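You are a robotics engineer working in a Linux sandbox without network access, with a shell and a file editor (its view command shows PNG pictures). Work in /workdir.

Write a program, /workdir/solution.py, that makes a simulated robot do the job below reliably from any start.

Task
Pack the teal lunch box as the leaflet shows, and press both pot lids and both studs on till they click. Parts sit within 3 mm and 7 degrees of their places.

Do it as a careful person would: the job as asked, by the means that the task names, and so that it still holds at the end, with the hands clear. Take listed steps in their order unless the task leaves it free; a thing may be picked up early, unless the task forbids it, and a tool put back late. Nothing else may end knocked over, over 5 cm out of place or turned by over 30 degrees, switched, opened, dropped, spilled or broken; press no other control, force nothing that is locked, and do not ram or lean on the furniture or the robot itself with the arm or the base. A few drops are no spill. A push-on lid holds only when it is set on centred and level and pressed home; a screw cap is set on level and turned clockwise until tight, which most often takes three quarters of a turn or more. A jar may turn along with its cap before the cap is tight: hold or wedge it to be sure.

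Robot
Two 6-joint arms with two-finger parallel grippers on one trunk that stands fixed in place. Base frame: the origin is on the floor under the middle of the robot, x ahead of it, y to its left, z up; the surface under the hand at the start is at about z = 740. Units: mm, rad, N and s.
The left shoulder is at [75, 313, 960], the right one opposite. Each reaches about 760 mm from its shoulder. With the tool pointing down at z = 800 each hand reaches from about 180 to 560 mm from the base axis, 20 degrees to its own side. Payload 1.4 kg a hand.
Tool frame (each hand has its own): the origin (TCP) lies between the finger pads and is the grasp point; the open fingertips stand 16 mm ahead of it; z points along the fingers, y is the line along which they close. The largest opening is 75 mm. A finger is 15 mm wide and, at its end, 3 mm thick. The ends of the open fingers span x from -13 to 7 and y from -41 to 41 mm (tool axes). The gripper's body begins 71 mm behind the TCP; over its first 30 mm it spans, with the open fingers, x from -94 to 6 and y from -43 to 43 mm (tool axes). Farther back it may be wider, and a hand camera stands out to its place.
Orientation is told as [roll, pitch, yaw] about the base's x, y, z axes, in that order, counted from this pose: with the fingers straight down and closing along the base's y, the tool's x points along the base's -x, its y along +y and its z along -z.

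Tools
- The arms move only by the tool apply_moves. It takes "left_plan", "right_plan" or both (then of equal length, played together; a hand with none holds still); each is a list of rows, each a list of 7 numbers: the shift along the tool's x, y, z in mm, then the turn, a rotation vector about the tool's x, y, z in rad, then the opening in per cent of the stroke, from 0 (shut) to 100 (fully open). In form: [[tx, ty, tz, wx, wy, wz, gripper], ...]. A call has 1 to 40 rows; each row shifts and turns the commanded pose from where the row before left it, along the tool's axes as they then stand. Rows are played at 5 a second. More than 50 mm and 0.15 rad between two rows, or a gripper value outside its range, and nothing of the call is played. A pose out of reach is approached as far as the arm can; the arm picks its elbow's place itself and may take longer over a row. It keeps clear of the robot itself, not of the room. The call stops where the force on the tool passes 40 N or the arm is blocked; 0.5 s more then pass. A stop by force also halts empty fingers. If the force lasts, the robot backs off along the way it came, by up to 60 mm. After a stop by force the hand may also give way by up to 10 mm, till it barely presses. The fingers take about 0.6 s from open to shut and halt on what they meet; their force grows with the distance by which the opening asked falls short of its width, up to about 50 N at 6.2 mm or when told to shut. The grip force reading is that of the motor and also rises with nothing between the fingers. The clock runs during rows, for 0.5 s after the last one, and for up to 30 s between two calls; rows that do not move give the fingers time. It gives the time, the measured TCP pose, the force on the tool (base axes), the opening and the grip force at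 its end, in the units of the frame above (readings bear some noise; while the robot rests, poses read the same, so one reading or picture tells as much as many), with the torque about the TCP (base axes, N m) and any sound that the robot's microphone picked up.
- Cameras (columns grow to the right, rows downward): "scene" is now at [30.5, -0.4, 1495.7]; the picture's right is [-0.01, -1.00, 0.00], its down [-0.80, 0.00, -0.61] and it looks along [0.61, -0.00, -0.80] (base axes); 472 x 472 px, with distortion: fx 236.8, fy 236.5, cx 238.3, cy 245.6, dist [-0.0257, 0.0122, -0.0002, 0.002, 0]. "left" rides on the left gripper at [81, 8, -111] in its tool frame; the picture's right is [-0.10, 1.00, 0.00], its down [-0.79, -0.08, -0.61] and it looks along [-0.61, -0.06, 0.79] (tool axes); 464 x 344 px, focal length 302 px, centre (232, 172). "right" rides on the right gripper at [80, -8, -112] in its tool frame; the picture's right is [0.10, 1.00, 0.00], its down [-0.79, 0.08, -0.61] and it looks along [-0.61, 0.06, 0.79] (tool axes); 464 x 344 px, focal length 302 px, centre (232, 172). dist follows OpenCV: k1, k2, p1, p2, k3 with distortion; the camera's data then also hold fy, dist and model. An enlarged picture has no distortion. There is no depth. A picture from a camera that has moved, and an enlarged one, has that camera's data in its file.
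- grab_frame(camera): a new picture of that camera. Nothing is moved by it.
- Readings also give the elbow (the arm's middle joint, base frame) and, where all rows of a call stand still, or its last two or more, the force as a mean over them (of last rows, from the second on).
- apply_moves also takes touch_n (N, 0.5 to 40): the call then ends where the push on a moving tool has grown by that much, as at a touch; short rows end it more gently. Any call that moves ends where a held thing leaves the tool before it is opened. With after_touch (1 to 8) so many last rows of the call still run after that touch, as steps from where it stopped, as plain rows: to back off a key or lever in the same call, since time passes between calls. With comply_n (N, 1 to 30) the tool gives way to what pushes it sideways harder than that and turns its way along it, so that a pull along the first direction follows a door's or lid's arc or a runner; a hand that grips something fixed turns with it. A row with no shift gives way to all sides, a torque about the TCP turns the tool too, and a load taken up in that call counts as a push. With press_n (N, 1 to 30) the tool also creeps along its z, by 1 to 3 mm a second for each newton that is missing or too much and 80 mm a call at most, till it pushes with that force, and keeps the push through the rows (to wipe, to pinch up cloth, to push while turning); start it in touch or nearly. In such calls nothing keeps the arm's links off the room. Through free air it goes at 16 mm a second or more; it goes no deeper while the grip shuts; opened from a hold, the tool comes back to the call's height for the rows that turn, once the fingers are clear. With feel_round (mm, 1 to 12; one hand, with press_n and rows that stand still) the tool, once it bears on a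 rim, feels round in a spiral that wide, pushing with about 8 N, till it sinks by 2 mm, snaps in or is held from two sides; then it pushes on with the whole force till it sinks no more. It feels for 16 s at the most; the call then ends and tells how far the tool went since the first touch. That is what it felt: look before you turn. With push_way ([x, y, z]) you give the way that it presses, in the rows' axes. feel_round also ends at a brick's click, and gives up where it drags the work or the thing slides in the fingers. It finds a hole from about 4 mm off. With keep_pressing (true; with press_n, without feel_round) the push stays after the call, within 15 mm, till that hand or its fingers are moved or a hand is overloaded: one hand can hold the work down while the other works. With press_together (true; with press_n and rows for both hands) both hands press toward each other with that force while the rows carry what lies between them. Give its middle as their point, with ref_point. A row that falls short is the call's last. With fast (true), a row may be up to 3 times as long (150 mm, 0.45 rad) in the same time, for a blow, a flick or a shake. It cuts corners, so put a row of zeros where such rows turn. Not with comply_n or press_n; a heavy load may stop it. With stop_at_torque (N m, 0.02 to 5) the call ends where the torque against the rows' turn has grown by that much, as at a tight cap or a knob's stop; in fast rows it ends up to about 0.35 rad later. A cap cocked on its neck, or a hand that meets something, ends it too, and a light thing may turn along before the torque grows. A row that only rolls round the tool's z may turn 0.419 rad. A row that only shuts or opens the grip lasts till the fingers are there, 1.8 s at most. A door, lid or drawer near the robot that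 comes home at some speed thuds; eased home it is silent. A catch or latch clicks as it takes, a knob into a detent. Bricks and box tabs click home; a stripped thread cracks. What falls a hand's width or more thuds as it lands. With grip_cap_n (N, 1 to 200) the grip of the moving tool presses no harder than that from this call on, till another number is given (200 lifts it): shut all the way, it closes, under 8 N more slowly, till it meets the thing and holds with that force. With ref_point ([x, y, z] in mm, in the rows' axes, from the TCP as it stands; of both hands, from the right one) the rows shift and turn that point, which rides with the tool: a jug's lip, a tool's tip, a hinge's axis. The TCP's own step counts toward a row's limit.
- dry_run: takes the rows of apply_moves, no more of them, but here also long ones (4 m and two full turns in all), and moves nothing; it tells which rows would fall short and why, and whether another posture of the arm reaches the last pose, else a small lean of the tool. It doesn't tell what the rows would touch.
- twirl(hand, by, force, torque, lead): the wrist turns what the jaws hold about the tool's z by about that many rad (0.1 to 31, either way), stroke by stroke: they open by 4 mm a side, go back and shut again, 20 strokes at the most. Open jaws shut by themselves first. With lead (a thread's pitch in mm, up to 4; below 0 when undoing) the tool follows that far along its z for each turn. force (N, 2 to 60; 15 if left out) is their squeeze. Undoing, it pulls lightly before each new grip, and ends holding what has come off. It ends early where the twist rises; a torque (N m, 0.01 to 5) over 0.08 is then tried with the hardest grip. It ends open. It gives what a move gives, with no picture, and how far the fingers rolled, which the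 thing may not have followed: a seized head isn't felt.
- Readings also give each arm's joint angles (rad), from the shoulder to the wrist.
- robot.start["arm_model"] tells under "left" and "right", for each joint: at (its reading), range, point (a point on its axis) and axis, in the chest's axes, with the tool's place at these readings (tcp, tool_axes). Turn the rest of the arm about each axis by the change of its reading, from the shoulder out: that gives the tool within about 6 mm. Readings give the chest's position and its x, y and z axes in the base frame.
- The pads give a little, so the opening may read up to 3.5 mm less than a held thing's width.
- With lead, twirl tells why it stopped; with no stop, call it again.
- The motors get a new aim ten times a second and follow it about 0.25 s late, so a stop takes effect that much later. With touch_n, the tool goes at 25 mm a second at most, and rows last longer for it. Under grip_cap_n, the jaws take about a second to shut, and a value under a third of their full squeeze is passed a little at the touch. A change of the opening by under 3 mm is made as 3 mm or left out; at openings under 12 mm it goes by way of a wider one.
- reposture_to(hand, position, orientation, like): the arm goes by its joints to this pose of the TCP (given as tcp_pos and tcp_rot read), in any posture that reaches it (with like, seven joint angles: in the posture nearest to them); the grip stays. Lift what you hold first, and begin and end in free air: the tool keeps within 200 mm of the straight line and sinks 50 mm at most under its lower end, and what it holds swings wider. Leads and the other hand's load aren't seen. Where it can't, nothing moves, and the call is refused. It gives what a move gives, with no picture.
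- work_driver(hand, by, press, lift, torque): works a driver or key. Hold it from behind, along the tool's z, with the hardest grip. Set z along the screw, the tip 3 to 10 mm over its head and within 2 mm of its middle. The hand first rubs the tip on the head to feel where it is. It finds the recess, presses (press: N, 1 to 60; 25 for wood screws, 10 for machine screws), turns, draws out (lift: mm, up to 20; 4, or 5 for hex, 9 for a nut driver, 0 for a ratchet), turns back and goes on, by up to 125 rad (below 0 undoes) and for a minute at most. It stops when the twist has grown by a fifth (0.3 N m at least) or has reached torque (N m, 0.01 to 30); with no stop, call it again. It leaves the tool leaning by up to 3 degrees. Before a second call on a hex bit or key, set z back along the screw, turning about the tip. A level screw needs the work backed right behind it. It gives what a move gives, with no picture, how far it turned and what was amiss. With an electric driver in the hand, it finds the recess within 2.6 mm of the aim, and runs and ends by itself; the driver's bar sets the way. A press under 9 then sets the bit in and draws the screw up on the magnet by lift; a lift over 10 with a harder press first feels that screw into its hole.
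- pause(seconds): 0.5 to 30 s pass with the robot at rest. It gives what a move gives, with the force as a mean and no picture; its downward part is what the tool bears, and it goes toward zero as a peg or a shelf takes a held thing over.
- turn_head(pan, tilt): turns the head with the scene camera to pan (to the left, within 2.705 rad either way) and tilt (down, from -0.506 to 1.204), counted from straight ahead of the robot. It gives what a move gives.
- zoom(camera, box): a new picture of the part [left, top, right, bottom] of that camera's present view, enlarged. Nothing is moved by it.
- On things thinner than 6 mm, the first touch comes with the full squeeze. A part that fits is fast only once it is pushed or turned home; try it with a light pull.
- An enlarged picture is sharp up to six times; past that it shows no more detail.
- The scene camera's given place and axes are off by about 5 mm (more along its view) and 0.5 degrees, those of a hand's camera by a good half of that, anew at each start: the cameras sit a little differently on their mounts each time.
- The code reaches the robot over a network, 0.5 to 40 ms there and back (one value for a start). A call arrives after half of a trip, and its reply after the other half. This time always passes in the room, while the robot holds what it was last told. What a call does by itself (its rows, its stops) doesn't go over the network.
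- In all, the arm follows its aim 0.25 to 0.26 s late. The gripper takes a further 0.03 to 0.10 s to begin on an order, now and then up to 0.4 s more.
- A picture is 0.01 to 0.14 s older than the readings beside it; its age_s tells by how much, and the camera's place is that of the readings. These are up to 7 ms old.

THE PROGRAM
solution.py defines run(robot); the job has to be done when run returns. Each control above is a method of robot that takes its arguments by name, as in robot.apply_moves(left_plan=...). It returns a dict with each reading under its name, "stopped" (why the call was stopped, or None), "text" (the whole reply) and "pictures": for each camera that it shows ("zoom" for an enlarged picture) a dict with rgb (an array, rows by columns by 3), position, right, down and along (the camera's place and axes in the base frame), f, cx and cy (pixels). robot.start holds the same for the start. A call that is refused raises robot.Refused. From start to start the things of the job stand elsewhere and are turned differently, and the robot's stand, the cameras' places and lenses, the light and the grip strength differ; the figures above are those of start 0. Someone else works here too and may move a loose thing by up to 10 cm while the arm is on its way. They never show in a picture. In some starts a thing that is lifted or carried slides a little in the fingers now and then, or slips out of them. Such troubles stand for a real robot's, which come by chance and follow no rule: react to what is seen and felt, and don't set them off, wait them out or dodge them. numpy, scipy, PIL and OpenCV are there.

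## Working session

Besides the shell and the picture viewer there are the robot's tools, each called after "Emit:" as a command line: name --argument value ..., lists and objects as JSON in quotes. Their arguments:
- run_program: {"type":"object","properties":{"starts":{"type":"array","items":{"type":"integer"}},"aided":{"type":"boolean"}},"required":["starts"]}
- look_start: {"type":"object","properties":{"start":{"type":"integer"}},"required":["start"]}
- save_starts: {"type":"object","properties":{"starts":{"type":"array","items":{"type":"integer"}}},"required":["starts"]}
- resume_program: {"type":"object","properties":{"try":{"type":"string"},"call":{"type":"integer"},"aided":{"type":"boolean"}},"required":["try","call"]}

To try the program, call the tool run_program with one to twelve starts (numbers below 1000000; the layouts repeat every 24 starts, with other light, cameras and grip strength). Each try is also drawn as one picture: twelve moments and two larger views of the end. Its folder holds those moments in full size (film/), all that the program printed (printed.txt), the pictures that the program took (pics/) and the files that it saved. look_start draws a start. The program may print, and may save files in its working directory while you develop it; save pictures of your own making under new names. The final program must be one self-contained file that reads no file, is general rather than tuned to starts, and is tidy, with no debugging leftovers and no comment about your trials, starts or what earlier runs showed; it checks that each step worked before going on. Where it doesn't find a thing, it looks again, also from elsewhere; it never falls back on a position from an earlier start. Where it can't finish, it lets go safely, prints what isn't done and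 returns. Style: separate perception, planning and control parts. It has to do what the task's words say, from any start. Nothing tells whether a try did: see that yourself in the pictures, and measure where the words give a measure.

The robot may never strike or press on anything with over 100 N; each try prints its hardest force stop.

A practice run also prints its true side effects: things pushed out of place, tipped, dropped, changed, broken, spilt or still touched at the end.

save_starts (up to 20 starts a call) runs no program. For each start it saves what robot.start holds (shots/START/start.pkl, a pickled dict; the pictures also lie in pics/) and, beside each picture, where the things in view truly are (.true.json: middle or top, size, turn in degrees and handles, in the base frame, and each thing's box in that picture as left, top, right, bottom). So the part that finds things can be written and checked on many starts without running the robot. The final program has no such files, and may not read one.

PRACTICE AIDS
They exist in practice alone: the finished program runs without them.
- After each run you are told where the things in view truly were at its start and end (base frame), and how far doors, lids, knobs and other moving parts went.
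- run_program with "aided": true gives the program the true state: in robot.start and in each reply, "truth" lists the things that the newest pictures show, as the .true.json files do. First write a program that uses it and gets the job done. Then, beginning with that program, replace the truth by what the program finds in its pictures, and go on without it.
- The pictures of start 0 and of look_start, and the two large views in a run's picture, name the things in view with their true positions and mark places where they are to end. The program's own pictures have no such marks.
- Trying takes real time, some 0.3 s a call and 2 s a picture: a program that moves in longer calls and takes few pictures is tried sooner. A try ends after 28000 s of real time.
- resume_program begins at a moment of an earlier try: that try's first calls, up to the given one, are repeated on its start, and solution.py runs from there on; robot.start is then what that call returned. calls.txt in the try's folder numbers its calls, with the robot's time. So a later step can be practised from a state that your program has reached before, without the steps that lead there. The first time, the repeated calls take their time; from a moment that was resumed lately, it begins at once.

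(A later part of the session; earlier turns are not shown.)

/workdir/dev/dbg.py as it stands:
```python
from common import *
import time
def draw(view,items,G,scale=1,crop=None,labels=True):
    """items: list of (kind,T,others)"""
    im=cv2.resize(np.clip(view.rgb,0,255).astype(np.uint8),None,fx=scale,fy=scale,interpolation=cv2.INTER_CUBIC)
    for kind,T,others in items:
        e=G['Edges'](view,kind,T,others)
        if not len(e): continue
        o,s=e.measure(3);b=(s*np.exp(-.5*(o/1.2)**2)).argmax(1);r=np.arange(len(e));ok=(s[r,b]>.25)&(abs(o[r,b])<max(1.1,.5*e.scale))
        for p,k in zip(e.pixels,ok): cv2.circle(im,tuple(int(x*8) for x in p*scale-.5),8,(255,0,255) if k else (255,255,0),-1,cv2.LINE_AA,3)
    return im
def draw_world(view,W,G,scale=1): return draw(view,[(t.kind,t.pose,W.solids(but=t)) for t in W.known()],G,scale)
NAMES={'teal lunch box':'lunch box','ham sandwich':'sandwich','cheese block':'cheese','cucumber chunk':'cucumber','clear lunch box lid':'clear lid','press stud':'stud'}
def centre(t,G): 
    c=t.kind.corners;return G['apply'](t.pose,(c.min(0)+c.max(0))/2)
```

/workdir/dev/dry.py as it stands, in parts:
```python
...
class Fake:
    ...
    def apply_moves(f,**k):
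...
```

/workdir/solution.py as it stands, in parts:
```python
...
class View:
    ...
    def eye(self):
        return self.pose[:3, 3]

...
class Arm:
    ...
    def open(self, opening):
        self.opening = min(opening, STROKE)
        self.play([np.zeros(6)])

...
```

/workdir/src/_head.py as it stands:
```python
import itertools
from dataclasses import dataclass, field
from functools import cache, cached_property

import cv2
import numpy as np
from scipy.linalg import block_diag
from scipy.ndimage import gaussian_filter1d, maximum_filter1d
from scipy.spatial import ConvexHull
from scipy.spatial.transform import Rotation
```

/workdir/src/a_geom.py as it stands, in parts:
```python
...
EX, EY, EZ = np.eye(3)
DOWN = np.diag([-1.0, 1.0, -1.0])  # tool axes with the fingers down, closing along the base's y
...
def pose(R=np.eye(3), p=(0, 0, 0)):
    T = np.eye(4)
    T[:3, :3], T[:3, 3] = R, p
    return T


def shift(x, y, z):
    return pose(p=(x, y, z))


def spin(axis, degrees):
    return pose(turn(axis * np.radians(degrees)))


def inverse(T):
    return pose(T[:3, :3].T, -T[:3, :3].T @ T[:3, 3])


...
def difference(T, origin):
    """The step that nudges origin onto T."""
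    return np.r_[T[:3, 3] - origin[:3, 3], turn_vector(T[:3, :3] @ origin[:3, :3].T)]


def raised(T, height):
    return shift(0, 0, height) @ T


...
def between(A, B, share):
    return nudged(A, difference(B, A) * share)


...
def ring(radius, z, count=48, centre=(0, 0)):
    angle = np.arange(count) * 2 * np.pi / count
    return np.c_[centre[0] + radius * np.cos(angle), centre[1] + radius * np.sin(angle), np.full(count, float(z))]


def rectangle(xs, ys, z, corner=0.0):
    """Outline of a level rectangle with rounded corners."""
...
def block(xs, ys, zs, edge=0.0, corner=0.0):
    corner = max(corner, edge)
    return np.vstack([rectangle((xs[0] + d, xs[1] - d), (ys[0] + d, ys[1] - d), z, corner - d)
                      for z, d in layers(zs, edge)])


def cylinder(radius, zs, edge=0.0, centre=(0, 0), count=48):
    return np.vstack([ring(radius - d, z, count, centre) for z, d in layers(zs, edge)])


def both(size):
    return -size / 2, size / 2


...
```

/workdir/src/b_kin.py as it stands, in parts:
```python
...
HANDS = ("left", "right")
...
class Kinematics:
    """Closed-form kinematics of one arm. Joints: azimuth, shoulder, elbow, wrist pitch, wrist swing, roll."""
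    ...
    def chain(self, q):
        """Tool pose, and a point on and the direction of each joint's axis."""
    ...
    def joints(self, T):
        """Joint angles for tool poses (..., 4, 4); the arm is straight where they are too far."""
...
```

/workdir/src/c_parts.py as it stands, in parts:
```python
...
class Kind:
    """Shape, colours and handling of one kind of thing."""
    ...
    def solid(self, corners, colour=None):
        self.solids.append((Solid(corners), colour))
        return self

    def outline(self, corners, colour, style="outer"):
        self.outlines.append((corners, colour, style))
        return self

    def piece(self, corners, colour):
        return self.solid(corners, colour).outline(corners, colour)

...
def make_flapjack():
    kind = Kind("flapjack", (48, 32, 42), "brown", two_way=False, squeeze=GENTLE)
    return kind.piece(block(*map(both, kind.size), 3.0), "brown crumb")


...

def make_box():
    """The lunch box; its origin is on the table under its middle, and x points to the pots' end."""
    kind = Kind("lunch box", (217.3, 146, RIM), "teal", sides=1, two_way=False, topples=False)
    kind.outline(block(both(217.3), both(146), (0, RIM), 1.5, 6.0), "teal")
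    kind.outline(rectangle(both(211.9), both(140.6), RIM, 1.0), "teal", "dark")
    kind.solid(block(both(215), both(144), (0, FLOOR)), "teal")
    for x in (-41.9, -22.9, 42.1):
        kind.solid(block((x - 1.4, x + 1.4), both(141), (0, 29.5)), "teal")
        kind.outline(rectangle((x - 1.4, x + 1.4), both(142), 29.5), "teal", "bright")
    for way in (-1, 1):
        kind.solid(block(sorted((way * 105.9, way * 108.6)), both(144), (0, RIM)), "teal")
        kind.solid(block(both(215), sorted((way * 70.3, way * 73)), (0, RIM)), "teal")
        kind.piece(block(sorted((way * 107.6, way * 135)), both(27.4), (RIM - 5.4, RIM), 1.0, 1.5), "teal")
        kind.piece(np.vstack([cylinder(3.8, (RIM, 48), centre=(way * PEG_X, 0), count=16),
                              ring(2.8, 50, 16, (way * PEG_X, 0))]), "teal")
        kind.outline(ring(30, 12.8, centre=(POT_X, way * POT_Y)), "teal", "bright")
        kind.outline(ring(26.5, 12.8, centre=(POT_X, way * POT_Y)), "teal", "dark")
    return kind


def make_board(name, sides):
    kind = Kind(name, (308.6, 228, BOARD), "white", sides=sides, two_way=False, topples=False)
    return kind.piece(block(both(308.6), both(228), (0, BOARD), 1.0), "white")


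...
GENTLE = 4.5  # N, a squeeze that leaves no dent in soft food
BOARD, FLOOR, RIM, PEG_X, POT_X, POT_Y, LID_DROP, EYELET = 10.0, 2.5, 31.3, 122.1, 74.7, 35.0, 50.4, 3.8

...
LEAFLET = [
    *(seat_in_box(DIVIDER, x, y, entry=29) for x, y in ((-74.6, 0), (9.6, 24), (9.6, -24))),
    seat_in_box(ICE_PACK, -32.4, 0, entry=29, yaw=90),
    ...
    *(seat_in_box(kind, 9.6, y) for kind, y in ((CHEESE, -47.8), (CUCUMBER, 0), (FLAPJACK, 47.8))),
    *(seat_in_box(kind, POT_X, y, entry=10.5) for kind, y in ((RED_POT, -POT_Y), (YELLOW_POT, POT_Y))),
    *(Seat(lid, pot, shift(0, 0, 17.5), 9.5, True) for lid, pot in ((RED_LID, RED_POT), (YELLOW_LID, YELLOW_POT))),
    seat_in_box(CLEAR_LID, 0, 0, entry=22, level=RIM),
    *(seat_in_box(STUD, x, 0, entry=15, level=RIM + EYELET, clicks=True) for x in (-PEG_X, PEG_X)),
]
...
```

```bash
cd /workdir && cat src/i_job.py dev/tail.py build.py
```

```text
# ----------------------------------------------------------------------------------------------
# Control: the job, step by step
# ----------------------------------------------------------------------------------------------

class Job:
    ATTEMPTS = 9  # carries for one seat

    def __init__(self, robot):
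        self.robot, self.world = robot, World()
        self.arms = {hand: Arm(robot, hand) for hand in HANDS}
        self.eyes = Eyes(robot, self.world)
        self.planner = Planner(self.world, {hand: arm.mount for hand, arm in self.arms.items()})
        self.done = {}  # seat: the thing that is in it

    def prepare(self):
        self.robot.turn_head(pan=0.0, tilt=1.0)
        self.survey()
        for hand in reversed(HANDS):
            self.calibrate(self.use(hand))

    def do(self):
        for seat in LEAFLET:
            if seat not in self.done:
                self.fill(seat)
        self.clear()

    # Getting about

    def travel(self, arm, goal):
        """Bring the hand above a pose, clear of all things."""
        if arm.load is None:
            arm.opening = STROKE
        arm.move(*self.planner.route(arm.hand, arm.pose, goal, arm.load), rest=1)

    def clear(self, but=None):
        for arm in self.arms.values():
            if arm is not but and gap(arm.pose, arm.park)[0] > 60:
                self.travel(arm, arm.park)

    def use(self, hand):
        self.clear(but=self.arms[hand])
        return self.arms[hand]

    def survey(self):
        self.clear()
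        self.eyes.survey()

    def calibrate(self, arm):
        """Learn an arm's errors from views of the box."""
        for roll in (0.0, 1.2, -1.2):
            viewpoint = self.planner.viewpoint(arm.hand, self.world.box.pose[:3, 3], 250, roll)
            if viewpoint is not None:
                self.travel(arm, viewpoint)
                self.eyes.look(arm, gauge=True)

    # Filling a seat

    def goal(self, seat):
        return self.world.all(seat.base)[0].pose @ seat.pose

    def fill(self, seat):
        for _ in range(self.ATTEMPTS):
            try:
                if self.carry(seat):
                    return
            except Trouble as trouble:
                print(f"{seat}: {trouble}")
                self.recover()
        raise Trouble(f"the {seat} could not be put in its place")

    def carry(self, seat):
        """Bring a part one leg nearer to a seat. Tells whether it is in it."""
        free = [thing for thing in self.world.all(seat.kind) if thing not in self.done.values()]
        if all(thing.pose is None for thing in free) or self.world.box.pose is None:
            self.survey()
        legs = [(self.planner.first_leg(thing, self.goal(seat)), thing) for thing in free if thing.pose is not None]
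        legs = [(leg, thing) for leg, thing in legs if leg is not None]
        if not legs:
            raise Trouble("no way to take it")
        leg, thing = min(legs, key=lambda item: item[0].cost)
        arm = self.use(leg.hand)
        if not self.take(arm, thing, leg):
            return False
        if leg.stopover is not None:
            self.set_down(arm, leg.stopover, leg.width)
            return False
        self.put_in(arm, seat, leg.width)
        if self.sits(thing, seat):
            self.done[seat] = thing
        return seat in self.done

    def sits(self, thing, seat):
        if thing.pose is None:
            return False
        distance, angle = gap(thing.pose, thing.kind.likest(self.goal(seat), thing.pose))
        return distance < 2.5 and angle < 5.5

    def take(self, arm, thing, leg):
        """Pick a thing up; but not if, from near by, it lies otherwise than was planned for."""
        planned = thing.pose
        self.travel(arm, planned @ leg.grasp @ skewed(leg.skew))
        if thing not in self.eyes.look(arm):
            thing.pose = None
            self.world.search(self.eyes.last, [thing])
            return False
        distance, angle = gap(thing.pose, planned)
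        if distance > 10 or angle > 10:
            return False
        target = thing.pose @ leg.grasp @ skewed(leg.skew)
        arm.opening = self.planner.opening(target, leg.width, thing)
        arm.settle(raised(target, arm.pose[2, 3] - target[2, 3] - 8), 2.0)
        arm.move([target], stride=15)
        arm.settle(target, 1.2)
        held = thing.pose @ leg.grasp
        slip = difference(inverse(held) @ arm.pose @ skewed(-leg.skew), np.eye(4)) * (1, 0, 1, 0, 1, 0)
        arm.shut(thing.kind.squeeze)
        if not leg.width - 5.5 < arm.width < leg.width + 3:
            raise Trouble("the fingers did not close on it")
        thing.grip = thing.taken = inverse(leg.grasp @ nudged(np.eye(4), slip))
        thing.packed, arm.load = None, thing
        lifted = self.planner.route(arm.hand, arm.pose, arm.pose, thing)[0][0]
        arm.move([raised(arm.pose, 10)], [lifted], stride=20)
        if thing not in self.eyes.look(arm):
            raise Trouble("it is not seen in the fingers")
        return True

    def bring(self, arm, goal, width):
        """Carry the load above a goal. Gives the goal in the turn that suits the hand."""
        thing = arm.load
        symmetry = self.planner.put_down(arm.hand, thing, width, goal)
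        if symmetry is None:
            raise Trouble("it cannot be set down as it is held")
        self.travel(arm, goal @ symmetry @ inverse(thing.grip))
        if thing not in self.eyes.look(arm):
            raise Trouble("it is no longer seen in the fingers")
        return goal @ symmetry

    def set_down(self, arm, goal, width):
        target = self.bring(arm, goal, width) @ inverse(arm.load.grip)
        arm.settle(raised(target, 8), 2.0)
        arm.move([raised(target, 0.5)], stride=6)
        self.let_go(arm, width)

    def put_in(self, arm, seat, width):
        thing, turned = arm.load, self.bring(arm, self.goal(seat), width)

        def target(height):
            return raised(thing.kind.likest(self.goal(seat), turned) @ inverse(thing.grip), height)

        def height():
            return (arm.pose - target(0))[2, 3]

        arm.settle(target(height() - 6), 2.0)
        above, tolerance = (seat.entry + 4, 0.8) if seat.entry else (8, 1.0)
        for _ in range(3):
            arm.settle(target(above), tolerance, stride=15)
            self.eyes.look(arm)
            if arm.miss(target(above)) < tolerance + 0.3:
                break
        if not seat.entry:
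            arm.move([target(0.8)], stride=6)
        elif seat.clicks:
            arm.press(25, feel_round=4)
        else:
            arm.press(6)
            if height() > seat.entry / 2:
                arm.press(8, feel_round=4)
        self.let_go(arm, width, seat)

    def let_go(self, arm, width, seat=None):
        """Open the fingers, rise, and see how the thing lies."""
        thing = arm.load
        thing.pose, thing.spread = arm.pose @ thing.grip, spread_of(2, 3)
        arm.open(self.planner.opening(arm.pose, width, thing))
        thing.grip = arm.load = None
        lifted = self.planner.route(arm.hand, arm.pose, arm.pose)[0][0]
        arm.move([lifted], stride=15)
        arm.open(STROKE)
        if thing not in self.eyes.look(arm):
            thing.pose = None
            self.world.search(self.eyes.last, [thing])
        if seat is not None and thing.pose is not None:
            thing.packed = inverse(self.world.box.pose) @ thing.pose

    def recover(self):
        """Get both hands empty and clear of all things."""
        for arm in self.arms.values():
            if arm.load is not None:
                arm.load.pose = arm.load.grip = None
                arm.load = None
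                arm.open(arm.width + 14)
            arm.move([self.planner.route(arm.hand, arm.pose, arm.pose)[0][0]], stride=15)


def run(robot):
    job = Job(robot)
    try:
        job.prepare()
        job.do()
    except Trouble as trouble:
        print(f"Not done: {trouble}")


# ---- development only ----
import pickle, time, base64, traceback, re, zlib
np.set_printoptions(precision=1, suppress=True, linewidth=200)
TRACE, CALLS, LOOKS, CHECKS = [], [], {}, {}
JOB = None
def say(*a): TRACE.append(' '.join(map(str, a)))
def short(t): return ''.join(w[:3] for w in t.kind.name.split()) + (str(JOB.world.all(t.kind).index(t)) if len(JOB.world.all(t.kind)) > 1 else '')
class Spy:
    def __init__(s, robot, n=0): s.robot, s.n, s.start, s.Refused, s.t = robot, n, robot.start, robot.Refused, 0
    def __getattr__(s, name):
        def call(**kw):
            r = getattr(s.robot, name)(**kw); s.n += 1
            d = {k: v for k, v in r.items() if k != 'pictures'}
            d.update(call=name, kw=kw, n=s.n, pictures={c: {k: v for k, v in p.items() if k != 'rgb'} for c, p in r.get('pictures', {}).items()})
            CALLS.append(d); s.t = r.get('time', s.t)
            if name == 'apply_moves':
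                h = 'left' if 'left_plan' in kw else 'right'; o = {k: v for k, v in kw.items() if not k.endswith('_plan') and k != 'push_way'}
                extra = [l for l in r['text'].split('\n') if l.strip() and not re.match(r'(time|left|right|chest|head pan)', l)]
                if o or extra or r['stopped']: say(f'   #{s.n} {r["time"]}s', o, 'w', r[h + '_gripper_width'], 'g', r[h + '_grasp_force'], 'F', r[h + '_ft_force'], 'STOP ' + r['stopped'] if r['stopped'] else '', ' | '.join(extra)[:420])
            return r
        return call
def snapshot(j):
    T = j.world.things
    return pickle.loads(pickle.dumps(dict(things=[{k: v for k, v in vars(t).items() if k != 'kind'} for t in T],
        mounts={h: {k: v for k, v in vars(a.mount).items() if k != 'kinematics'} for h, a in j.arms.items()},
        arms={h: {**{k: v for k, v in vars(a).items() if k not in ('robot', 'mount', 'load')}, 'load': None if a.load is None else T.index(a.load)} for h, a in j.arms.items()},
        head=vars(j.eyes.head), tints=j.eyes.tints, done={LEAFLET.index(s): T.index(t) for s, t in j.done.items()},
        start={**{k: v for k, v in j.robot.start.items() if k.endswith(('_tcp_pos', '_tcp_rot', '_width'))}, 'pictures': {c: {k: v for k, v in p.items() if k != 'rgb'} for c, p in j.robot.start['pictures'].items()}})))
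def restore(robot, S):
    global JOB
    S = pickle.loads(pickle.dumps(S)); robot.start = S['start']; JOB = j = Job(robot); T = j.world.things
    for t, d in zip(T, S['things']): vars(t).update(d)
    for h, a in j.arms.items():
        vars(a.mount).update(S['mounts'][h]); vars(a).update(S['arms'][h]); a.load = None if a.load is None else T[a.load]
    vars(j.eyes.head).update(S['head']); j.eyes.tints = S['tints']; j.done = {LEAFLET[s]: T[t] for s, t in S['done'].items()}
    return j
def wrap(cls, name):
    def deco(f):
        old = getattr(cls, name); setattr(cls, name, lambda self, *a, **k: f(old, self, *a, **k))
    return deco
def deg(d): return np.r_[d[:3], np.degrees(d[3:])]
@wrap(World, 'follow')
def _(old, w, view, mount, things):
    before = {t: t.pose for t in things}; c = mount.camera(mount.state); fits = old(w, view, mount, things)
    TRACE[-1] += ' cam%.1f/%.1f ' % gap(view.pose, c) + ' '.join(f'{short(t)}:{f.quality * 100:.0f}' + (f'n{f.count}' if f.quality < .5 else '') + ('d%.0f' % gap(t.pose, before[t])[0] if gap(t.pose, before[t])[0] > 1.5 else '') for t, f in fits.items() if f.count >= 10)
    return fits
@wrap(Eyes, 'follow_load')
def _(old, e, view, tool, thing):
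    g = thing.grip; r = old(e, view, tool, thing); TRACE[-1] += f' held[{r} {deg(difference(thing.grip, g))}]'; return r
@wrap(Eyes, 'look')
def _(old, e, arm, *a, **k):
    n = e.robot.n + 1; LOOKS[n] = dict(state=snapshot(JOB), hand=arm.hand, k=k); say(f'  look#{n} {arm.hand[0]}'); t = time.process_time(); i = len(TRACE) - 1
    r = old(e, arm, *a, **k); LOOKS[n]['after'] = snapshot(JOB)
    if time.process_time() - t > 1: TRACE[i] += ' (%.1fs)' % (time.process_time() - t)
    return r
@wrap(Eyes, 'survey')
def _(old, e):
    n = e.robot.n + 1; LOOKS[n] = dict(state=snapshot(JOB), hand='scene'); say(f'  survey#{n}'); t = time.process_time(); r = old(e); LOOKS[n]['after'] = snapshot(JOB)
    say('   lost:', [short(t) for t in e.world.lost()], '%.1fs' % (time.process_time() - t)); return r
@wrap(World, 'search')
def _(old, w, view, things, *a):
    lost = [t for t in things if t.pose is None]; old(w, view, things, *a)
    if 0 < len(lost) < 4: say('   search', [(short(t), None if t.pose is None else t.pose[:3, 3].round()) for t in lost])
@wrap(Job, 'carry')
def _(old, j, seat):
    CHECKS[j.robot.n] = snapshot(j); say(f'== {LEAFLET.index(seat)} {seat} @{j.robot.n} t={j.robot.t}'); save(); return old(j, seat)
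@wrap(Job, 'take')
def _(old, j, arm, thing, leg):
    say(f'  take {short(thing)} {arm.hand} at {thing.pose[:3, 3].round()} w{leg.width:.0f} lean{np.degrees(np.arccos(-(thing.pose @ leg.grasp)[2, 2])):.0f} skew{leg.skew} cost{leg.cost:.1f}', '' if leg.stopover is None else f'via {leg.stopover[:3, 3].round()}')
    return old(j, arm, thing, leg)
@wrap(Job, 'sits')
def _(old, j, thing, seat):
    r = old(j, thing, seat)
    if thing.pose is not None: G = thing.kind.likest(j.goal(seat), thing.pose); B = inverse(j.world.box.pose); say('  sits', r, deg(difference(B @ thing.pose, B @ G)))
    return r
@wrap(Job, 'recover')
def _(old, j, *a): say('  TROUBLE', traceback.format_exc().strip().split('\n')[-1]); return old(j, *a)
@wrap(Arm, 'settle')
def _(old, a, T, tol, **k):
    n = a.robot.n; r = old(a, T, tol, **k)
    if a.robot.n - n > 2 or a.miss(T) > tol: say(f'   settle x{a.robot.n - n} miss {a.miss(T):.1f}/{tol}')
    return r
@wrap(Arm, 'press')
def _(old, a, *p, **k):
    T = a.pose; r = old(a, *p, **k); TRACE[-1] += f' moved {deg(difference(a.pose, T))}'; return r
def save():
    open('trace.txt', 'w').write('\n'.join(TRACE) + '\n'); pickle.dump(dict(calls=CALLS, looks=LOOKS, checks=CHECKS), open('log.pkl', 'wb'))
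def run(robot):
    global JOB
    spy = Spy(robot, RESUME[0] if RESUME else 0)
    try:
        if RESUME: job = restore(spy, pickle.loads(zlib.decompress(base64.b64decode(RESUME[1]))))
        else: JOB = job = Job(spy); job.prepare()
        del LEAFLET[UPTO:]
        job.do()
    except Exception as e:
        say('END', traceback.format_exc()[-900:]); print('Not done:', repr(e))
    finally:
        say('time', spy.t, 'cpu', round(time.process_time())); save()
"""build.py [final] [upto=N] [resume=RUN:CALL]"""
import sys,glob,pickle,base64,zlib
A=dict((a.split('=')+[1])[:2] for a in sys.argv[1:])
s=''.join(open(f).read().strip('\n')+'\n\n\n' for f in ['src/_head.py']+sorted(glob.glob('src/[a-z]_*.py'))).strip('\n')+'\n'
if 'final' not in A:
    R=None
    if 'resume' in A:
        run,n=A['resume'].split(':');S=pickle.load(open(f'runs/{run}/log.pkl','rb'))['checks'][int(n)]
        R=(int(n),base64.b64encode(zlib.compress(pickle.dumps(S))).decode())
    s+=open('dev/tail.py').read()+f'UPTO={A.get("upto",99)}\nRESUME={R!r}\n'
open('solution.py','w').write(s);compile(s,'solution.py','exec');print(len(s.split('\n')),'lines')
```

```bash
cd /workdir && cat dev/rp.py dev/dry.py dev/pl1.py dev/jn2.py; ls runs; cat runs/011_start0/trace.txt | cut -c1-330 | head -80
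```

```text
"""replay tools: rp.py RUN n n ... [redo] -> overlay of looks in tmp/a.png"""
from dbg import *
load_src(*[os.path.basename(f)[:-3] for f in sorted(glob.glob('/workdir/src/[a-z]_*.py'))],g=globals())
exec(open('/workdir/dev/tail.py').read())
class Run:
    def __init__(s,name):
        s.dir='/workdir/runs/'+name;s.log=pickle.load(open(s.dir+'/log.pkl','rb'));s.calls={c['n']:c for c in s.log['calls']};s.looks=s.log['looks']
        s.files=sorted(f for f in glob.glob(s.dir+'/pics/*.png') if not os.path.basename(f).startswith('000'))
        ns=[n for n,c in s.calls.items() if c['pictures']];s.file=dict(zip(ns,s.files[-len(ns):]))
    def reply(s,n):
        c=dict(s.calls[n]);c['pictures']={k:{**p,'rgb':cv2.imread(s.file[n])[:,:,::-1].copy()} for k,p in c['pictures'].items()};return c
    def job(s,n,which='state'):
        class Fake:
            Refused=RuntimeError;start=None;t=0
            def __getattr__(f,name):
                def call(**kw): f.n+=1;return s.reply(f.n)
                return call
        f=Fake();f.n=n-1
        return restore(f,s.looks[n][which] if n in s.looks and which!='check' else s.log['checks'][n])
    def redo(s,n):
        j=s.job(n);h=s.looks[n]['hand']
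        if h=='scene': v=j.eyes.survey()
        else: j.eyes.look(j.arms[h],**s.looks[n]['k']);v=j.eyes.last
        return j,v
    def overlay(s,n,scale=1):
        j,v=s.redo(n);h=s.looks[n]['hand'];W=j.world;items=[(t.kind,t.pose,W.solids(but=t)) for t in W.known()]
        im=draw(v,items,globals(),scale)
        if h!='scene':
            a=j.arms[h];tool=v.pose@inverse(a.mount.eye)
            if a.load is not None or s.looks[n]['k']:
                v2=View(im.astype(np.float32) if scale==1 else cv2.resize(im,None,fx=1/scale,fy=1/scale,interpolation=cv2.INTER_AREA).astype(np.float32),v.focal,v.centre,v.pose);v2.rgb=v.rgb
                if a.load is not None: v2.in_the_way=v.in_the_way[:-len(a.load.kind.solids)];it=(a.load.kind,tool@a.load.grip,W.solids())
                else: it=(FINGERTIPS,tool,[])
                i2=draw(v2,[it],globals(),scale);base=draw(v2,[],globals(),scale);m=(i2!=base).any(2);im[m]=i2[m]
        return im
if __name__=='__main__':
    R=Run(sys.argv[1]);ns=[int(a) for a in sys.argv[2:] if a.isdigit()];o=dict(a.split('=') for a in sys.argv[2:] if '=' in a)
    show([R.reply(n)['pictures'].popitem()[1]['rgb'] if 'raw' in sys.argv else R.overlay(n,int(o.get('s',1))) for n in ns],cols=int(o.get('c',3)),labels=ns)
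    if 'v' in sys.argv: print('\n'.join(TRACE))
"""crude offline robot: exact kinematics, pictures ignored (looks just confirm the belief) - catches crashes and planner problems"""
from rp import *
import pl1,rp
rp.save=lambda:None
class Fake:
    Refused=RuntimeError
    def __init__(f,s):
        f.start=pickle.load(open(f'/workdir/shots/{s}/start.pkl','rb'));f.T={h:pose(Rotation.from_euler('xyz',f.start[h+'_tcp_rot']).as_matrix()@DOWN,f.start[h+'_tcp_pos']) for h in HANDS};f.w={h:75 for h in HANDS};f.t=0;f.want=0
    def turn_head(f,**k): return {}
    def apply_moves(f,**k):
        h='left' if 'left_plan' in k else 'right';K=Kinematics(h);txt=''
        for r in k[h+'_plan']:
            assert np.linalg.norm(r[:3])<50 and np.linalg.norm(r[3:6])<.15,r
            f.T[h]=f.T[h]@pose(turn(r[3:6]),r[:3]);f.w[h]=max(r[6]*.75,f.want-1 if r[6]==0 else 0);f.t+=.2
            q=K.joints(f.T[h])
            if gap(K.chain(q)[0],f.T[h])[0]>.1 or (q<K.LOW).any() or (q>K.HIGH).any(): txt='out of reach'
        if 'press_n' in k: f.T[h]=raised(f.T[h],-f.sink);f.sink=0;f.t+=2
        f.t+=.5
        return {'time':round(f.t),'stopped':None,'text':txt,h+'_tcp_pos':f.T[h][:3,3],h+'_tcp_rot':Rotation.from_matrix(f.T[h][:3,:3]@DOWN.T).as_euler('xyz'),h+'_gripper_width':f.w[h],h+'_grasp_force':0,h+'_ft_force':0}
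for s in map(int,sys.argv[1:]):
    f=Fake(s);rp.JOB=j=Job(Spy(f));TRACE.clear()
    def survey():
        if not j.world.known():
            for t,u in zip(j.world.things,pl1.get_world(s).things): t.pose=u.pose
    j.eyes.survey=survey;j.eyes.look=lambda arm,**k:set(j.world.things)
    take,put=j.take,j.put_in
    def t2(arm,thing,leg): f.want=leg.width;return take(arm,thing,leg)
    def p2(arm,seat,w): f.sink=seat.entry+4;return put(arm,seat,w)
    j.take,j.put_in=t2,p2;save=lambda:None;t0=time.process_time()
    try: j.prepare();j.do()
    except Trouble as e: print(s,'TROUBLE',e)
    print(s,'time',round(f.t),'calls',j.robot.n,'cpu',round(time.process_time()-t0),[l[:30] for l in TRACE if 'reach' in l or 'TROUBLE' in l][:6])
from dbg import *
G=load_src('a_geom','b_kin','c_parts','d_vision','e_world','g_plan',g=globals())
def get_world(s):
    f=f'/workdir/tmp/world{s}.pkl'
    if not os.path.exists(f):
        pic=pickle.load(open(f'/workdir/tmp/mosaic{s}.pkl','rb'));w=pic['rgb'].shape[1]
        view=View(np.float32(pic['rgb']*TABLE_TINT/table_tint(pic['rgb'][:,w//4:3*w//4])),pic['f'],np.array([pic['cx'],pic['cy']]),given_pose(pic));view.screen(np.eye(4),[Solid(PLATFORM)])
        m=Mount(spread_of((.01,.01,8),(.6,.6,.001)));m.given=view.pose;W=World()
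        W.search(view,W.things[:3],spread_of((0,0,8),.6))
        for t in W.known(): t.pose=t.kind.standing(pose(turn_onto(t.pose[:3,2],EZ)@t.pose[:3,:3],t.pose[:3,3]),TABLE);t.spread=LYING_LEVEL
        W.follow(view,m,W.known());W.search(view,W.things)
        pickle.dump([t.pose for t in W.things],open(f,'wb'))
    W=World()
    for t,p in zip(W.things,pickle.load(open(f,'rb'))): t.pose=p
    if s==8:
        W.all(SANDWICH)[1].pose=shift(195,314,763)@spin(EZ,-107);W.all(STUD)[1].pose=W.all(STUD)[1].pose@spin(EX,180);W.all(RED_POT)[0].pose=shift(355,561,761)
    return W
def seat(k,x,y,z=FLOOR): return k,k.standing(shift(x,y,0),z)
SEATS=[seat(DIVIDER,-74.5,0),seat(DIVIDER,9.5,24),seat(DIVIDER,9.5,-24),(ICE_PACK,seat(ICE_PACK,-32.4,0)[1]@spin(EZ,90)),seat(SANDWICH,-74.5,35.75),seat(SANDWICH,-74.5,-35.75),seat(CHEESE,9.5,-47.75),seat(CUCUMBER,9.5,0),seat(FLAPJACK,9.5,47.75),
 seat(RED_POT,POT_X,-POT_Y),seat(YELLOW_POT,POT_X,POT_Y),seat(RED_LID,POT_X,-POT_Y,35),seat(YELLOW_LID,POT_X,POT_Y,35),seat(CLEAR_LID,0,0,RIM),seat(STUD,-PEG_X,0,RIM+EYELET),seat(STUD,PEG_X,0,RIM+EYELET)]
def describe(T): return f"L{np.degrees(np.arccos(-T[2,2])):.0f}"
if __name__=='__main__':
  for s in map(int,sys.argv[1:]):
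    W=get_world(s);eye=shift(81,8,-111);P=Planner(W,{h:ArmMount(h,eye) for h in HANDS});o=[];t0=time.time()
    for kind,T in SEATS:
        t=[t for t in W.all(kind) if t.packed is None][0];goal=W.box.pose@T;d=''
        if t.pose is None: o.append('LOST '+kind.name);t.pose=goal;t.packed=T;continue
        for n in range(4):
            leg=P.first_leg(t,goal)
            if leg is None: d+=' NONE';break
            d+=f" {leg.hand[0]}{leg.cost:.1f} w{leg.width:.0f} {describe(t.pose@leg.grasp)}";sk=abs(leg.skew)
            if sk>1: d+=f's{sk:.0f}'
            if leg.stopover is None: break
            t.pose=leg.stopover;d+='>'
        t.pose=goal;t.packed=T;o.append(kind.name.replace('yellow','y')[:9]+d)
    o=[x for x in o if "NONE" in x or ">" in x or "LOST" in x or "s1" in x or os.environ.get("ALL")]
    print('==',s,round(time.time()-t0),'s:','; '.join(o))
from jn import *
def jq(c,h): q=np.delete(c[h+'_joint angles'],2);return np.array([-q[0],q[1],q[2],q[3],q[4]-np.pi/2,-q[5]])
R=Run('011_start0');K=Kinematics('left');E=R.looks[26]['state']['arms']['left']['given_eye'];A=[];B=[];C=[];prev=None
np.set_printoptions(formatter={'float':lambda x:'%5.1f'%x})
for n,c in R.calls.items():
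    if c['call']=='apply_moves' and 'left_plan' in c['kw']:
        T=rd(c,'left');q=jq(c,'left');cmd=T if prev is None else prev
        for r in c['kw']['left_plan']: cmd=cmd@pose(turn(r[3:6]),r[:3])
        A.append(np.r_[(K.joints(T)-q)*1e3,(K.joints(T)[4]+q[4])*1e3])
        if 41<=n<=49 or 75<=n<=82: print(n,'cmd',(K.joints(cmd)-K.joints(prev))*1e3,'got',(K.joints(T)-K.joints(prev))*1e3,'q',(q-pq)*1e3,c['time'])
        prev=T;pq=q
    if c['call']=='grab_frame' and 'left' in c['pictures']: P=given_pose(c['pictures']['left'])@inverse(E);B.append((K.joints(P)-q)*1e3);C.append((K.joints(P)-K.joints(T))*1e3)
np.set_printoptions(formatter={'float':lambda x:'%5.2f'%x});print(np.mean(A,0),np.std(A,0));print('pic-q',np.mean(B,0),np.std(B,0));print('pic-tcp',np.std(C,0))
002_start0
003_start0
004_start0
005_start0
005_start4
005_start7
006_start0
006_start8
007_start1
007_start3
008_start0
008_start1
008_start10
008_start11
008_start2
008_start3
008_start4
008_start5
008_start6
008_start7
008_start8
008_start9
009_start0
010_start0
011_start0
011_start3
  survey#3
   search [('lunbox', array([509., 110., 742.])), ('fooboa', array([527., 425., 738.])), ('lidboa', array([ 528., -205.,  740.]))] cam1.0/0.1 lunbox:86d3 fooboa:70 lidboa:95d2
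   lost: [] 8.5s
  look#13 r cam11.7/2.1 lunbox:69 san0:69 (1.1s)
  look#15 r cam3.7/0.9 lunbox:72 san0:76 lidboa:70
  look#17 r cam1.9/0.9 lunbox:76 san0:64
  look#20 l cam11.4/4.2 lunbox:75 lidboa:69 (1.1s)
  look#22 l cam0.8/0.3 lunbox:96 san0:77
  look#24 l cam1.3/0.4 lunbox:93 san0:75
== 0 divider @24 t=42.6
  take div2 left at [543. 314. 775.] w3 lean1 skew0 cost0.7 
  look#26 l cam2.6/0.4 lunbox:91d2 fooboa:85 div2:86 div1:82d2 div0:86 fla:83
   #30 54.4s {'grip_cap_n': 25.0} w 2.5 g 26.3 F [4.6, -0.7, 1.5]  
  look#33 l held[True [-0.9 -0.3 -0.4  0.3 -0.4  0.1]] cam1.1/0.0 lunbox:71 fooboa:84 div1:91 div0:90 fla:84
  look#35 l held[True [-0.1  0.2  0.  -0.4 -0.2 -0.5]] cam0.6/0.3 lunbox:83 fooboa:57d2 san0:91d3 fla:90
   settle x3 miss 0.7/0.8
  look#40 l held[True [-0.  -0.  -0.   0.   0.1  0.1]] cam0.6/0.1 lunbox:86 san0:76 fooboa:55d2 fla:83
   settle x6 miss 2.5/0.8
  look#47 l held[True [ 0.1 -0.   0.  -0.  -0.5  0.1]] cam0.3/0.1 lunbox:87 san0:86 fooboa:55 fla:83
  look#50 l held[True [-0.   0.1 -0.1  0.   0.4 -0.2]] cam0.2/0.0 lunbox:85 san0:84 fooboa:59 fla:84
   #51 73.3s {'press_n': 6} w 2.5 g 26.9 F [-0.6, 0.0, 1.6]   moved [ 0.8 -0.4 -5.  -0.1 -0.2 -0. ]
   #52 92.0s {'press_n': 8, 'feel_round': 4} w 2.5 g 26.3 F [2.2, -1.7, 12.8]  the left tool went since the first touch: [0.4, 0.6, 0.9] moved [ -0.3   3.7 -28.6  -3.   -0.5   0.3]
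  look#56 l cam0.1/0.0 lunbox:83 div2:91d3 fooboa:34n33 san0:85 fla:80
  sits True [ 0.4 -0.3 -2.   1.9 -2.8 -0.1]
== 1 divider @56 t=95.4
  take div1 left at [579. 314. 775.] w61 lean27 skew0 cost1.3 
  look#58 l cam2.2/0.5 lunbox:75 fooboa:50n30 yelpot:91 div1:65 div0:73 icepac:83
   settle x3 miss 0.9/1.2
   #64 104.9s {'grip_cap_n': 25.0} w 59.8 g 22.0 F [2.4, 0.3, 2.7]  
  look#67 l held[True [-1.5 -0.4  1.   1.4 -0.1  0.4]] cam0.2/0.1 lunbox:79 yelpot:92 icepac:84
  look#69 l held[True [ 0.2  0.  -0.  -1.1 -0.3 -0.4]] cam1.8/0.3 lunbox:78 div2:88 lidboa:62 fooboa:42n13
   settle x6 miss 0.8/0.8
  look#77 l held[True [ 0.1  0.  -0.3  0.   0.   0. ]] cam0.6/0.1 lunbox:75 div2:88 lidboa:59
  look#80 l held[True [ 0.  0. -0.  0. -0. -0.]] cam0.4/0.1 lunbox:76 div2:88 lidboa:56
  look#83 l held[True [-0.   0.   0.1  0.1 -0.   0. ]] cam0.1/0.0 lunbox:74 div2:84 lidboa:54
   #84 118.6s {'press_n': 6} w 59.8 g 22.5 F [-0.1, -0.1, 1.1]   moved [-1.9  0.9 -7.9  0.1  0.3  0. ]
   #85 122.0s {'press_n': 8, 'feel_round': 4} w 59.8 g 21.6 F [-0.9, -0.1, 1.8] STOP stopped in row 3 (left hand): it sank and bears again, or is held from two sides; the commanded pose is now the measured one the left tool went since the first touch: [0.9, -0.5, -26.0] | stopped in row 3 (left hand): it sank and bears again, or
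  look#89 l cam0.4/0.0 lunbox:75 div2:88d2 div1:81 lidboa:60
  sits True [-0.1  0.4 -1.2  0.2  0.3 -0. ]
== 2 divider @89 t=124.8
  take div0 left at [614. 315. 775.] w61 lean34 skew0 cost1.5 
  look#91 l cam1.3/0.2 div0:82 icepac:79
   #96 132.2s {'grip_cap_n': 25.0} w 59.8 g 21.6 F [-0.8, -0.2, 0.6]  
  look#99 l held[True [ 0.1 -0.5  0.1  1.  -0.6 -0.2]] cam0.3/0.2 icepac:76d2
  look#101 l held[True [-0.   0.1  0.   0.3 -0.1  0.1]] cam0.9/0.1 lunbox:75 div2:80 fooboa:40n19 lidboa:59 clelid:74
  look#105 l held[True [ 0.  -0.  -0.  -0.3 -0.1 -0.1]] cam0.2/0.1 lunbox:74 div2:77 fooboa:47n15 lidboa:64
   #106 140.1s {'press_n': 6} w 59.8 g 21.5 F [-0.6, -0.5, 1.5]   moved [-0.7  0.3 -7.9 -0.  -0.  -0. ]
   #107 158.8s {'press_n': 8, 'feel_round': 4} w 59.8 g 22.5 F [-3.4, -0.5, 7.8]  the left tool went since the first touch: [0.3, 1.0, -0.5] moved [  1.9   2.1 -28.1  -3.8  -5.   -1.6]
  look#111 l cam0.9/0.1 lunbox:76 div0:70d2 div2:70d2 div1:89d2 fooboa:37n14 lidboa:41n14
  sits False [ 0.4  2.3 -1.   4.7 -1.  -2.5]
== 2 divider @111 t=161.6
  take div0 left at [488. 103. 768.] w3 lean9 skew0 cost0.0 
  look#113 l cam1.7/0.4 lunbox:91 div0:89d3 div1:74d2 san0:85 lidboa:49n20 yelpotlid:95
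   #118 171.4s {'grip_cap_n': 25.0} w 2.2 g 50.0 F [-1.2, 0.3, 0.0]  
  look#121 l held[True [-0.2 -0.  -0.1  0.  -0.4 -0.5]] cam0.3/0.1 lunbox:91 div1:71 san0:80 lidboa:58 yelpotlid:96
  look#123 l held[True [-0. -0. -0. -0. -0.  0.]] cam0.3/0.0 lunbox:91 div1:76 san0:83 lidboa:47n20 yelpotlid:96
   settle x6 miss 0.6/0.8
  look#132 l held[True [-0.1  0.   0.   0.   0.1 -0.1]] cam0.1/0.0 lunbox:91 div1:75 san0:69 lidboa:46n17 yelpotlid:95
   #133 182.2s {'press_n': 6} w 2.5 g 26.3 F [-1.6, 1.5, 1.4]   moved [-1.  -0.  -4.9 -0.  -0.  -0. ]
   #134 188.2s {'press_n': 8, 'feel_round': 4} w 2.5 g 26.3 F [-4.9, 2.4, 1.4] STOP stopped in row 3 (left hand): it sank and bears again, or is held from two sides; the commanded pose is now the measured one the left tool went since the first touch: [1.0, -0.8, -25.3] | stopped in row 3 (left hand): it sank and bears again, or 
  look#138 l cam0.1/0.0 lunbox:91 div0:91d2 div1:59 san0:84 lidboa:45n18 yelpotlid:96
  sits True [-0.6  0.  -0.   0.   1.1 -0.2]
== 3 ice pack @138 t=191.5
  take icepac left at [616. 488. 775.] w15 lean37 skew18 cost6.2 
  look#140 l cam2.3/0.4 yelpot:85 icepac:64 redpot:75 che:80 san1:68d2
   settle x5 miss 0.6/1.2
   #148 205.5s {'grip_cap_n': 40.0} w 18.3 g 36.0 F [-3.9, -1.6, 2.6]  
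  TROUBLE <run_path>.Trouble: the fingers did not close on it
== 3 ice pack @151 t=208.6
  take icepac left at [615. 487. 775.] w15 lean30 skew18 cost6.1 
  look#153 l cam0.2/0.0 icepac:6n48 redpot:75 che:48n66 san1:75
   search [('icepac', None)]
== 3 ice pack @153 t=210.3
  survey#155 cam1.0/0.0 lunbox:83d2 fooboa:87d6 lidboa:97d3 clelid:87 redpot:74d2 yelpot:83d2 redpotlid:93 yelpotlid:96 fla:85 cuc:91 san0:82d2 san1:70 che:52d3 stu0:89 stu1:87
   search [('icepac', array([618., 485., 775.]))]
   lost: [] 0.7s
  take icepac left at [618. 485. 775.] w15 lean38 skew18 cost6.3 
  look#165 l cam0.4/0.2 icepac:18n32 redpot:64 che:53 san1:63
   search [('icepac', None)]
== 3 ice pack @165 t=218.7
```

View /workdir/start0/pics/000_scene.png

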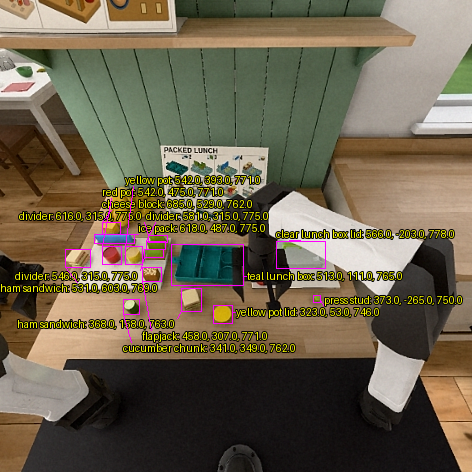

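```bash
cd /workdir && python3 - <<'E'
import re
s=open('src/c_parts.py').read()
old=s[s.index('def make_box():'):s.index('def make_board(')]
new='''def make_box():
    """The lunch box; its origin is on the table under its middle, and x points to the pots' end."""
    kind = Kind("lunch box", (217.8, 146, RIM), "teal", sides=1, two_way=False, topples=False)
    shell = [rectangle(both(217.8 - 2 * inset), both(146 - 2 * inset), z, 6.0)
             for z, inset in ((0, 7), (0.9, 3.5), (3.5, 0.9), (7, 0), (RIM - 1.2, 0), (RIM, 1.2))]
    kind.outline(np.vstack(shell), "teal")
    kind.outline(rectangle(both(211.9), both(140.6), RIM, 1.0), "teal", "dark")
    kind.solid(block(both(215), both(144), (0, FLOOR)), "teal")
    for x in (-41.9, -22.9, 42.1):
        kind.solid(block((x - 1.4, x + 1.4), both(141), (0, PARTITION)), "teal")
        kind.outline(rectangle((x - 1.4, x + 1.4), both(142), PARTITION), "teal", "bright")
    for way in (-1, 1):
        kind.solid(block(sorted((way * 105.9, way * 108.8)), both(144), (0, RIM)), "teal")
        kind.solid(block(both(215), sorted((way * 70.3, way * 73)), (0, RIM)), "teal")
        kind.piece(block(sorted((way * 107.6, way * 135)), both(27.4), (RIM - 5, RIM), 1.0, 1.5), "teal")
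        kind.piece(np.vstack([cylinder(3.9, (RIM, PEG - 2), centre=(way * PEG_X, 0), count=16),
                              ring(2.6, PEG, 16, (way * PEG_X, 0))]), "teal")
        kind.outline(ring(30.3, COLLAR, centre=(POT_X, way * POT_Y)), "teal", "bright")
        kind.outline(ring(26.5, COLLAR, centre=(POT_X, way * POT_Y)), "teal", "dark")
    return kind


'''
s=s.replace(old,new)
s=s.replace("BOARD, FLOOR, RIM, PEG_X, POT_X, POT_Y, LID_DROP, EYELET = 10.0, 2.5, 31.3, 122.1, 74.7, 35.0, 50.4, 3.8",
"FLOOR, COLLAR, PARTITION, RIM, PEG = 4.0, 15.6, 32.4, 34.0, 49.7  # heights in the box\nBOARD, PEG_X, POT_X, POT_Y, LID_DROP, EYELET = 10.0, 122.1, 74.7, 35.0, 50.4, 3.8")
s=s.replace("entry=29","entry=30").replace("entry=10.5","entry=11.6").replace("entry=22","entry=16").replace("entry=15","entry=12").replace('"flapjack", (48, 32, 42)','"flapjack", (48, 32, 43)')
open('src/c_parts.py','w').write(s)
E
cat src/a_geom.py src/b_kin.py > tmp/base.py
cat src/_head.py tmp/base.py > solution.py
cat >> solution.py <<'E'

import pickle
def rd(r,h): return pose(Rotation.from_euler('xyz',r[h+'_tcp_rot']).as_matrix()@DOWN,r[h+'_tcp_pos'])
def run(robot):
    K={h:Kinematics(h) for h in HANDS};cmd={h:rd(robot.start,h) for h in HANDS};LOG=[]
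    def go(tag,targets,n=1,rest=0):
        plans={}
        for h,T in targets.items():
            P=[between(cmd[h],T,k/n) for k in range(n+1)]
            plans[h+'_plan']=[[*map(float,difference(inverse(A)@B,np.eye(4))),100.0] for A,B in itertools.pairwise(P)]+[[0]*6+[100]]*rest;cmd[h]=T
        r=robot.apply_moves(**plans);LOG.append((tag,dict(cmd),{k:v for k,v in r.items() if k!='pictures'}))
    LOG.append(('start',dict(cmd),{k:v for k,v in robot.start.items() if k!='pictures'}))
    home={'left':shift(480,250,930)@spin(EZ,-20)@pose(DOWN),'right':shift(480,-150,930)@spin(EZ,-40)@pose(DOWN)}
    go('home',home,14,2)
    q={h:K[h].joints(home[h]) for h in HANDS}
    def gq(tag,dq,**k):
        for h in HANDS: q[h]=q[h]+dq
        go(tag,{h:K[h].chain(q[h])[0] for h in HANDS},**k)
    for j in range(6):
        e=np.eye(6)[j]*(.002 if j<3 else .004)
        for s in [1]*7+[-1]*9+[1]*2+[0]*1: gq(f'j{j}',e*s)
    for k in range(14): go('down',{h:raised(cmd[h],-2) for h in HANDS})
    for k in range(3): go('still',{h:cmd[h] for h in HANDS},rest=4)
    for k in range(8): go('up',{h:raised(cmd[h],2) for h in HANDS})
    for k in range(12): go('diag',{h:shift(*(np.array([1,0,0])*(1 if k//3%2 else -1)))@raised(cmd[h],-3) for h in HANDS})
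    pickle.dump(LOG,open('exp.pkl','wb'))
E
```

```text
(no output)
```

Emit:
run_program --starts '[0]'

```text
start 0: the program ran to its end; ended at 118 s after 152 calls; force stops 0; side effects: none; picture: runs/012_start0/film.png
truly, at the start (base frame, mm): teal lunch box middle [513.0, 111.0, 765.0], turned -93.0 degrees; ice pack middle [618.0, 487.0, 775.0], turned -90.0 degrees; divider middle [546.0, 315.0, 775.0], turned -90.0 degrees; divider middle [581.0, 315.0, 775.0], turned -90.0 degrees; divider middle [616.0, 315.0, 775.0], turned -90.0 degrees; ham sandwich middle [531.0, 603.0, 769.0], turned 77.0 degrees; ham sandwich middle [368.0, 158.0, 763.0], turned -69.0 degrees; cheese block middle [685.0, 529.0, 762.0], turned 81.0 degrees; flapjack middle [458.0, 307.0, 771.0], turned -90.0 degrees; cucumber chunk middle [341.0, 349.0, 762.0], turned 36.0 degrees; red pot middle [542.0, 475.0, 771.0], turned -90.0 degrees; yellow pot middle [542.0, 393.0, 771.0], turned -90.0 degrees; clear lunch box lid middle [566.0, -203.0, 778.0], turned -90.0 degrees; red pot lid middle [452.0, -88.0, 756.0], turned -90.0 degrees; yellow pot lid middle [323.0, 53.0, 746.0], turned -1.0 degrees; press stud middle [373.0, -265.0, 750.0], turned -69.0 degrees
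truly, at the end (base frame, mm): teal lunch box middle [513.0, 111.0, 765.0], turned -93.0 degrees; ice pack middle [618.0, 487.0, 775.0], turned -90.0 degrees; divider middle [546.0, 315.0, 775.0], turned -90.0 degrees; divider middle [581.0, 315.0, 775.0], turned -90.0 degrees; ham sandwich middle [531.0, 603.0, 769.0], turned 77.0 degrees; ham sandwich middle [368.0, 158.0, 763.0], turned -69.0 degrees; cheese block middle [685.0, 529.0, 762.0], turned 81.0 degrees; flapjack middle [458.0, 307.0, 771.0], turned -90.0 degrees; cucumber chunk middle [341.0, 349.0, 762.0], turned 36.0 degrees; red pot middle [542.0, 475.0, 771.0], turned -90.0 degrees; yellow pot middle [542.0, 393.0, 771.0], turned -90.0 degrees; clear lunch box lid middle [566.0, -203.0, 778.0], turned -90.0 degrees; red pot lid middle [452.0, -88.0, 756.0], turned -90.0 degrees; yellow pot lid middle [323.0, 53.0, 746.0], turned -1.0 degrees; press stud middle [373.0, -265.0, 750.0], turned -69.0 degrees; press stud middle [318.0, -347.0, 750.0], turned 124.0 degrees
```

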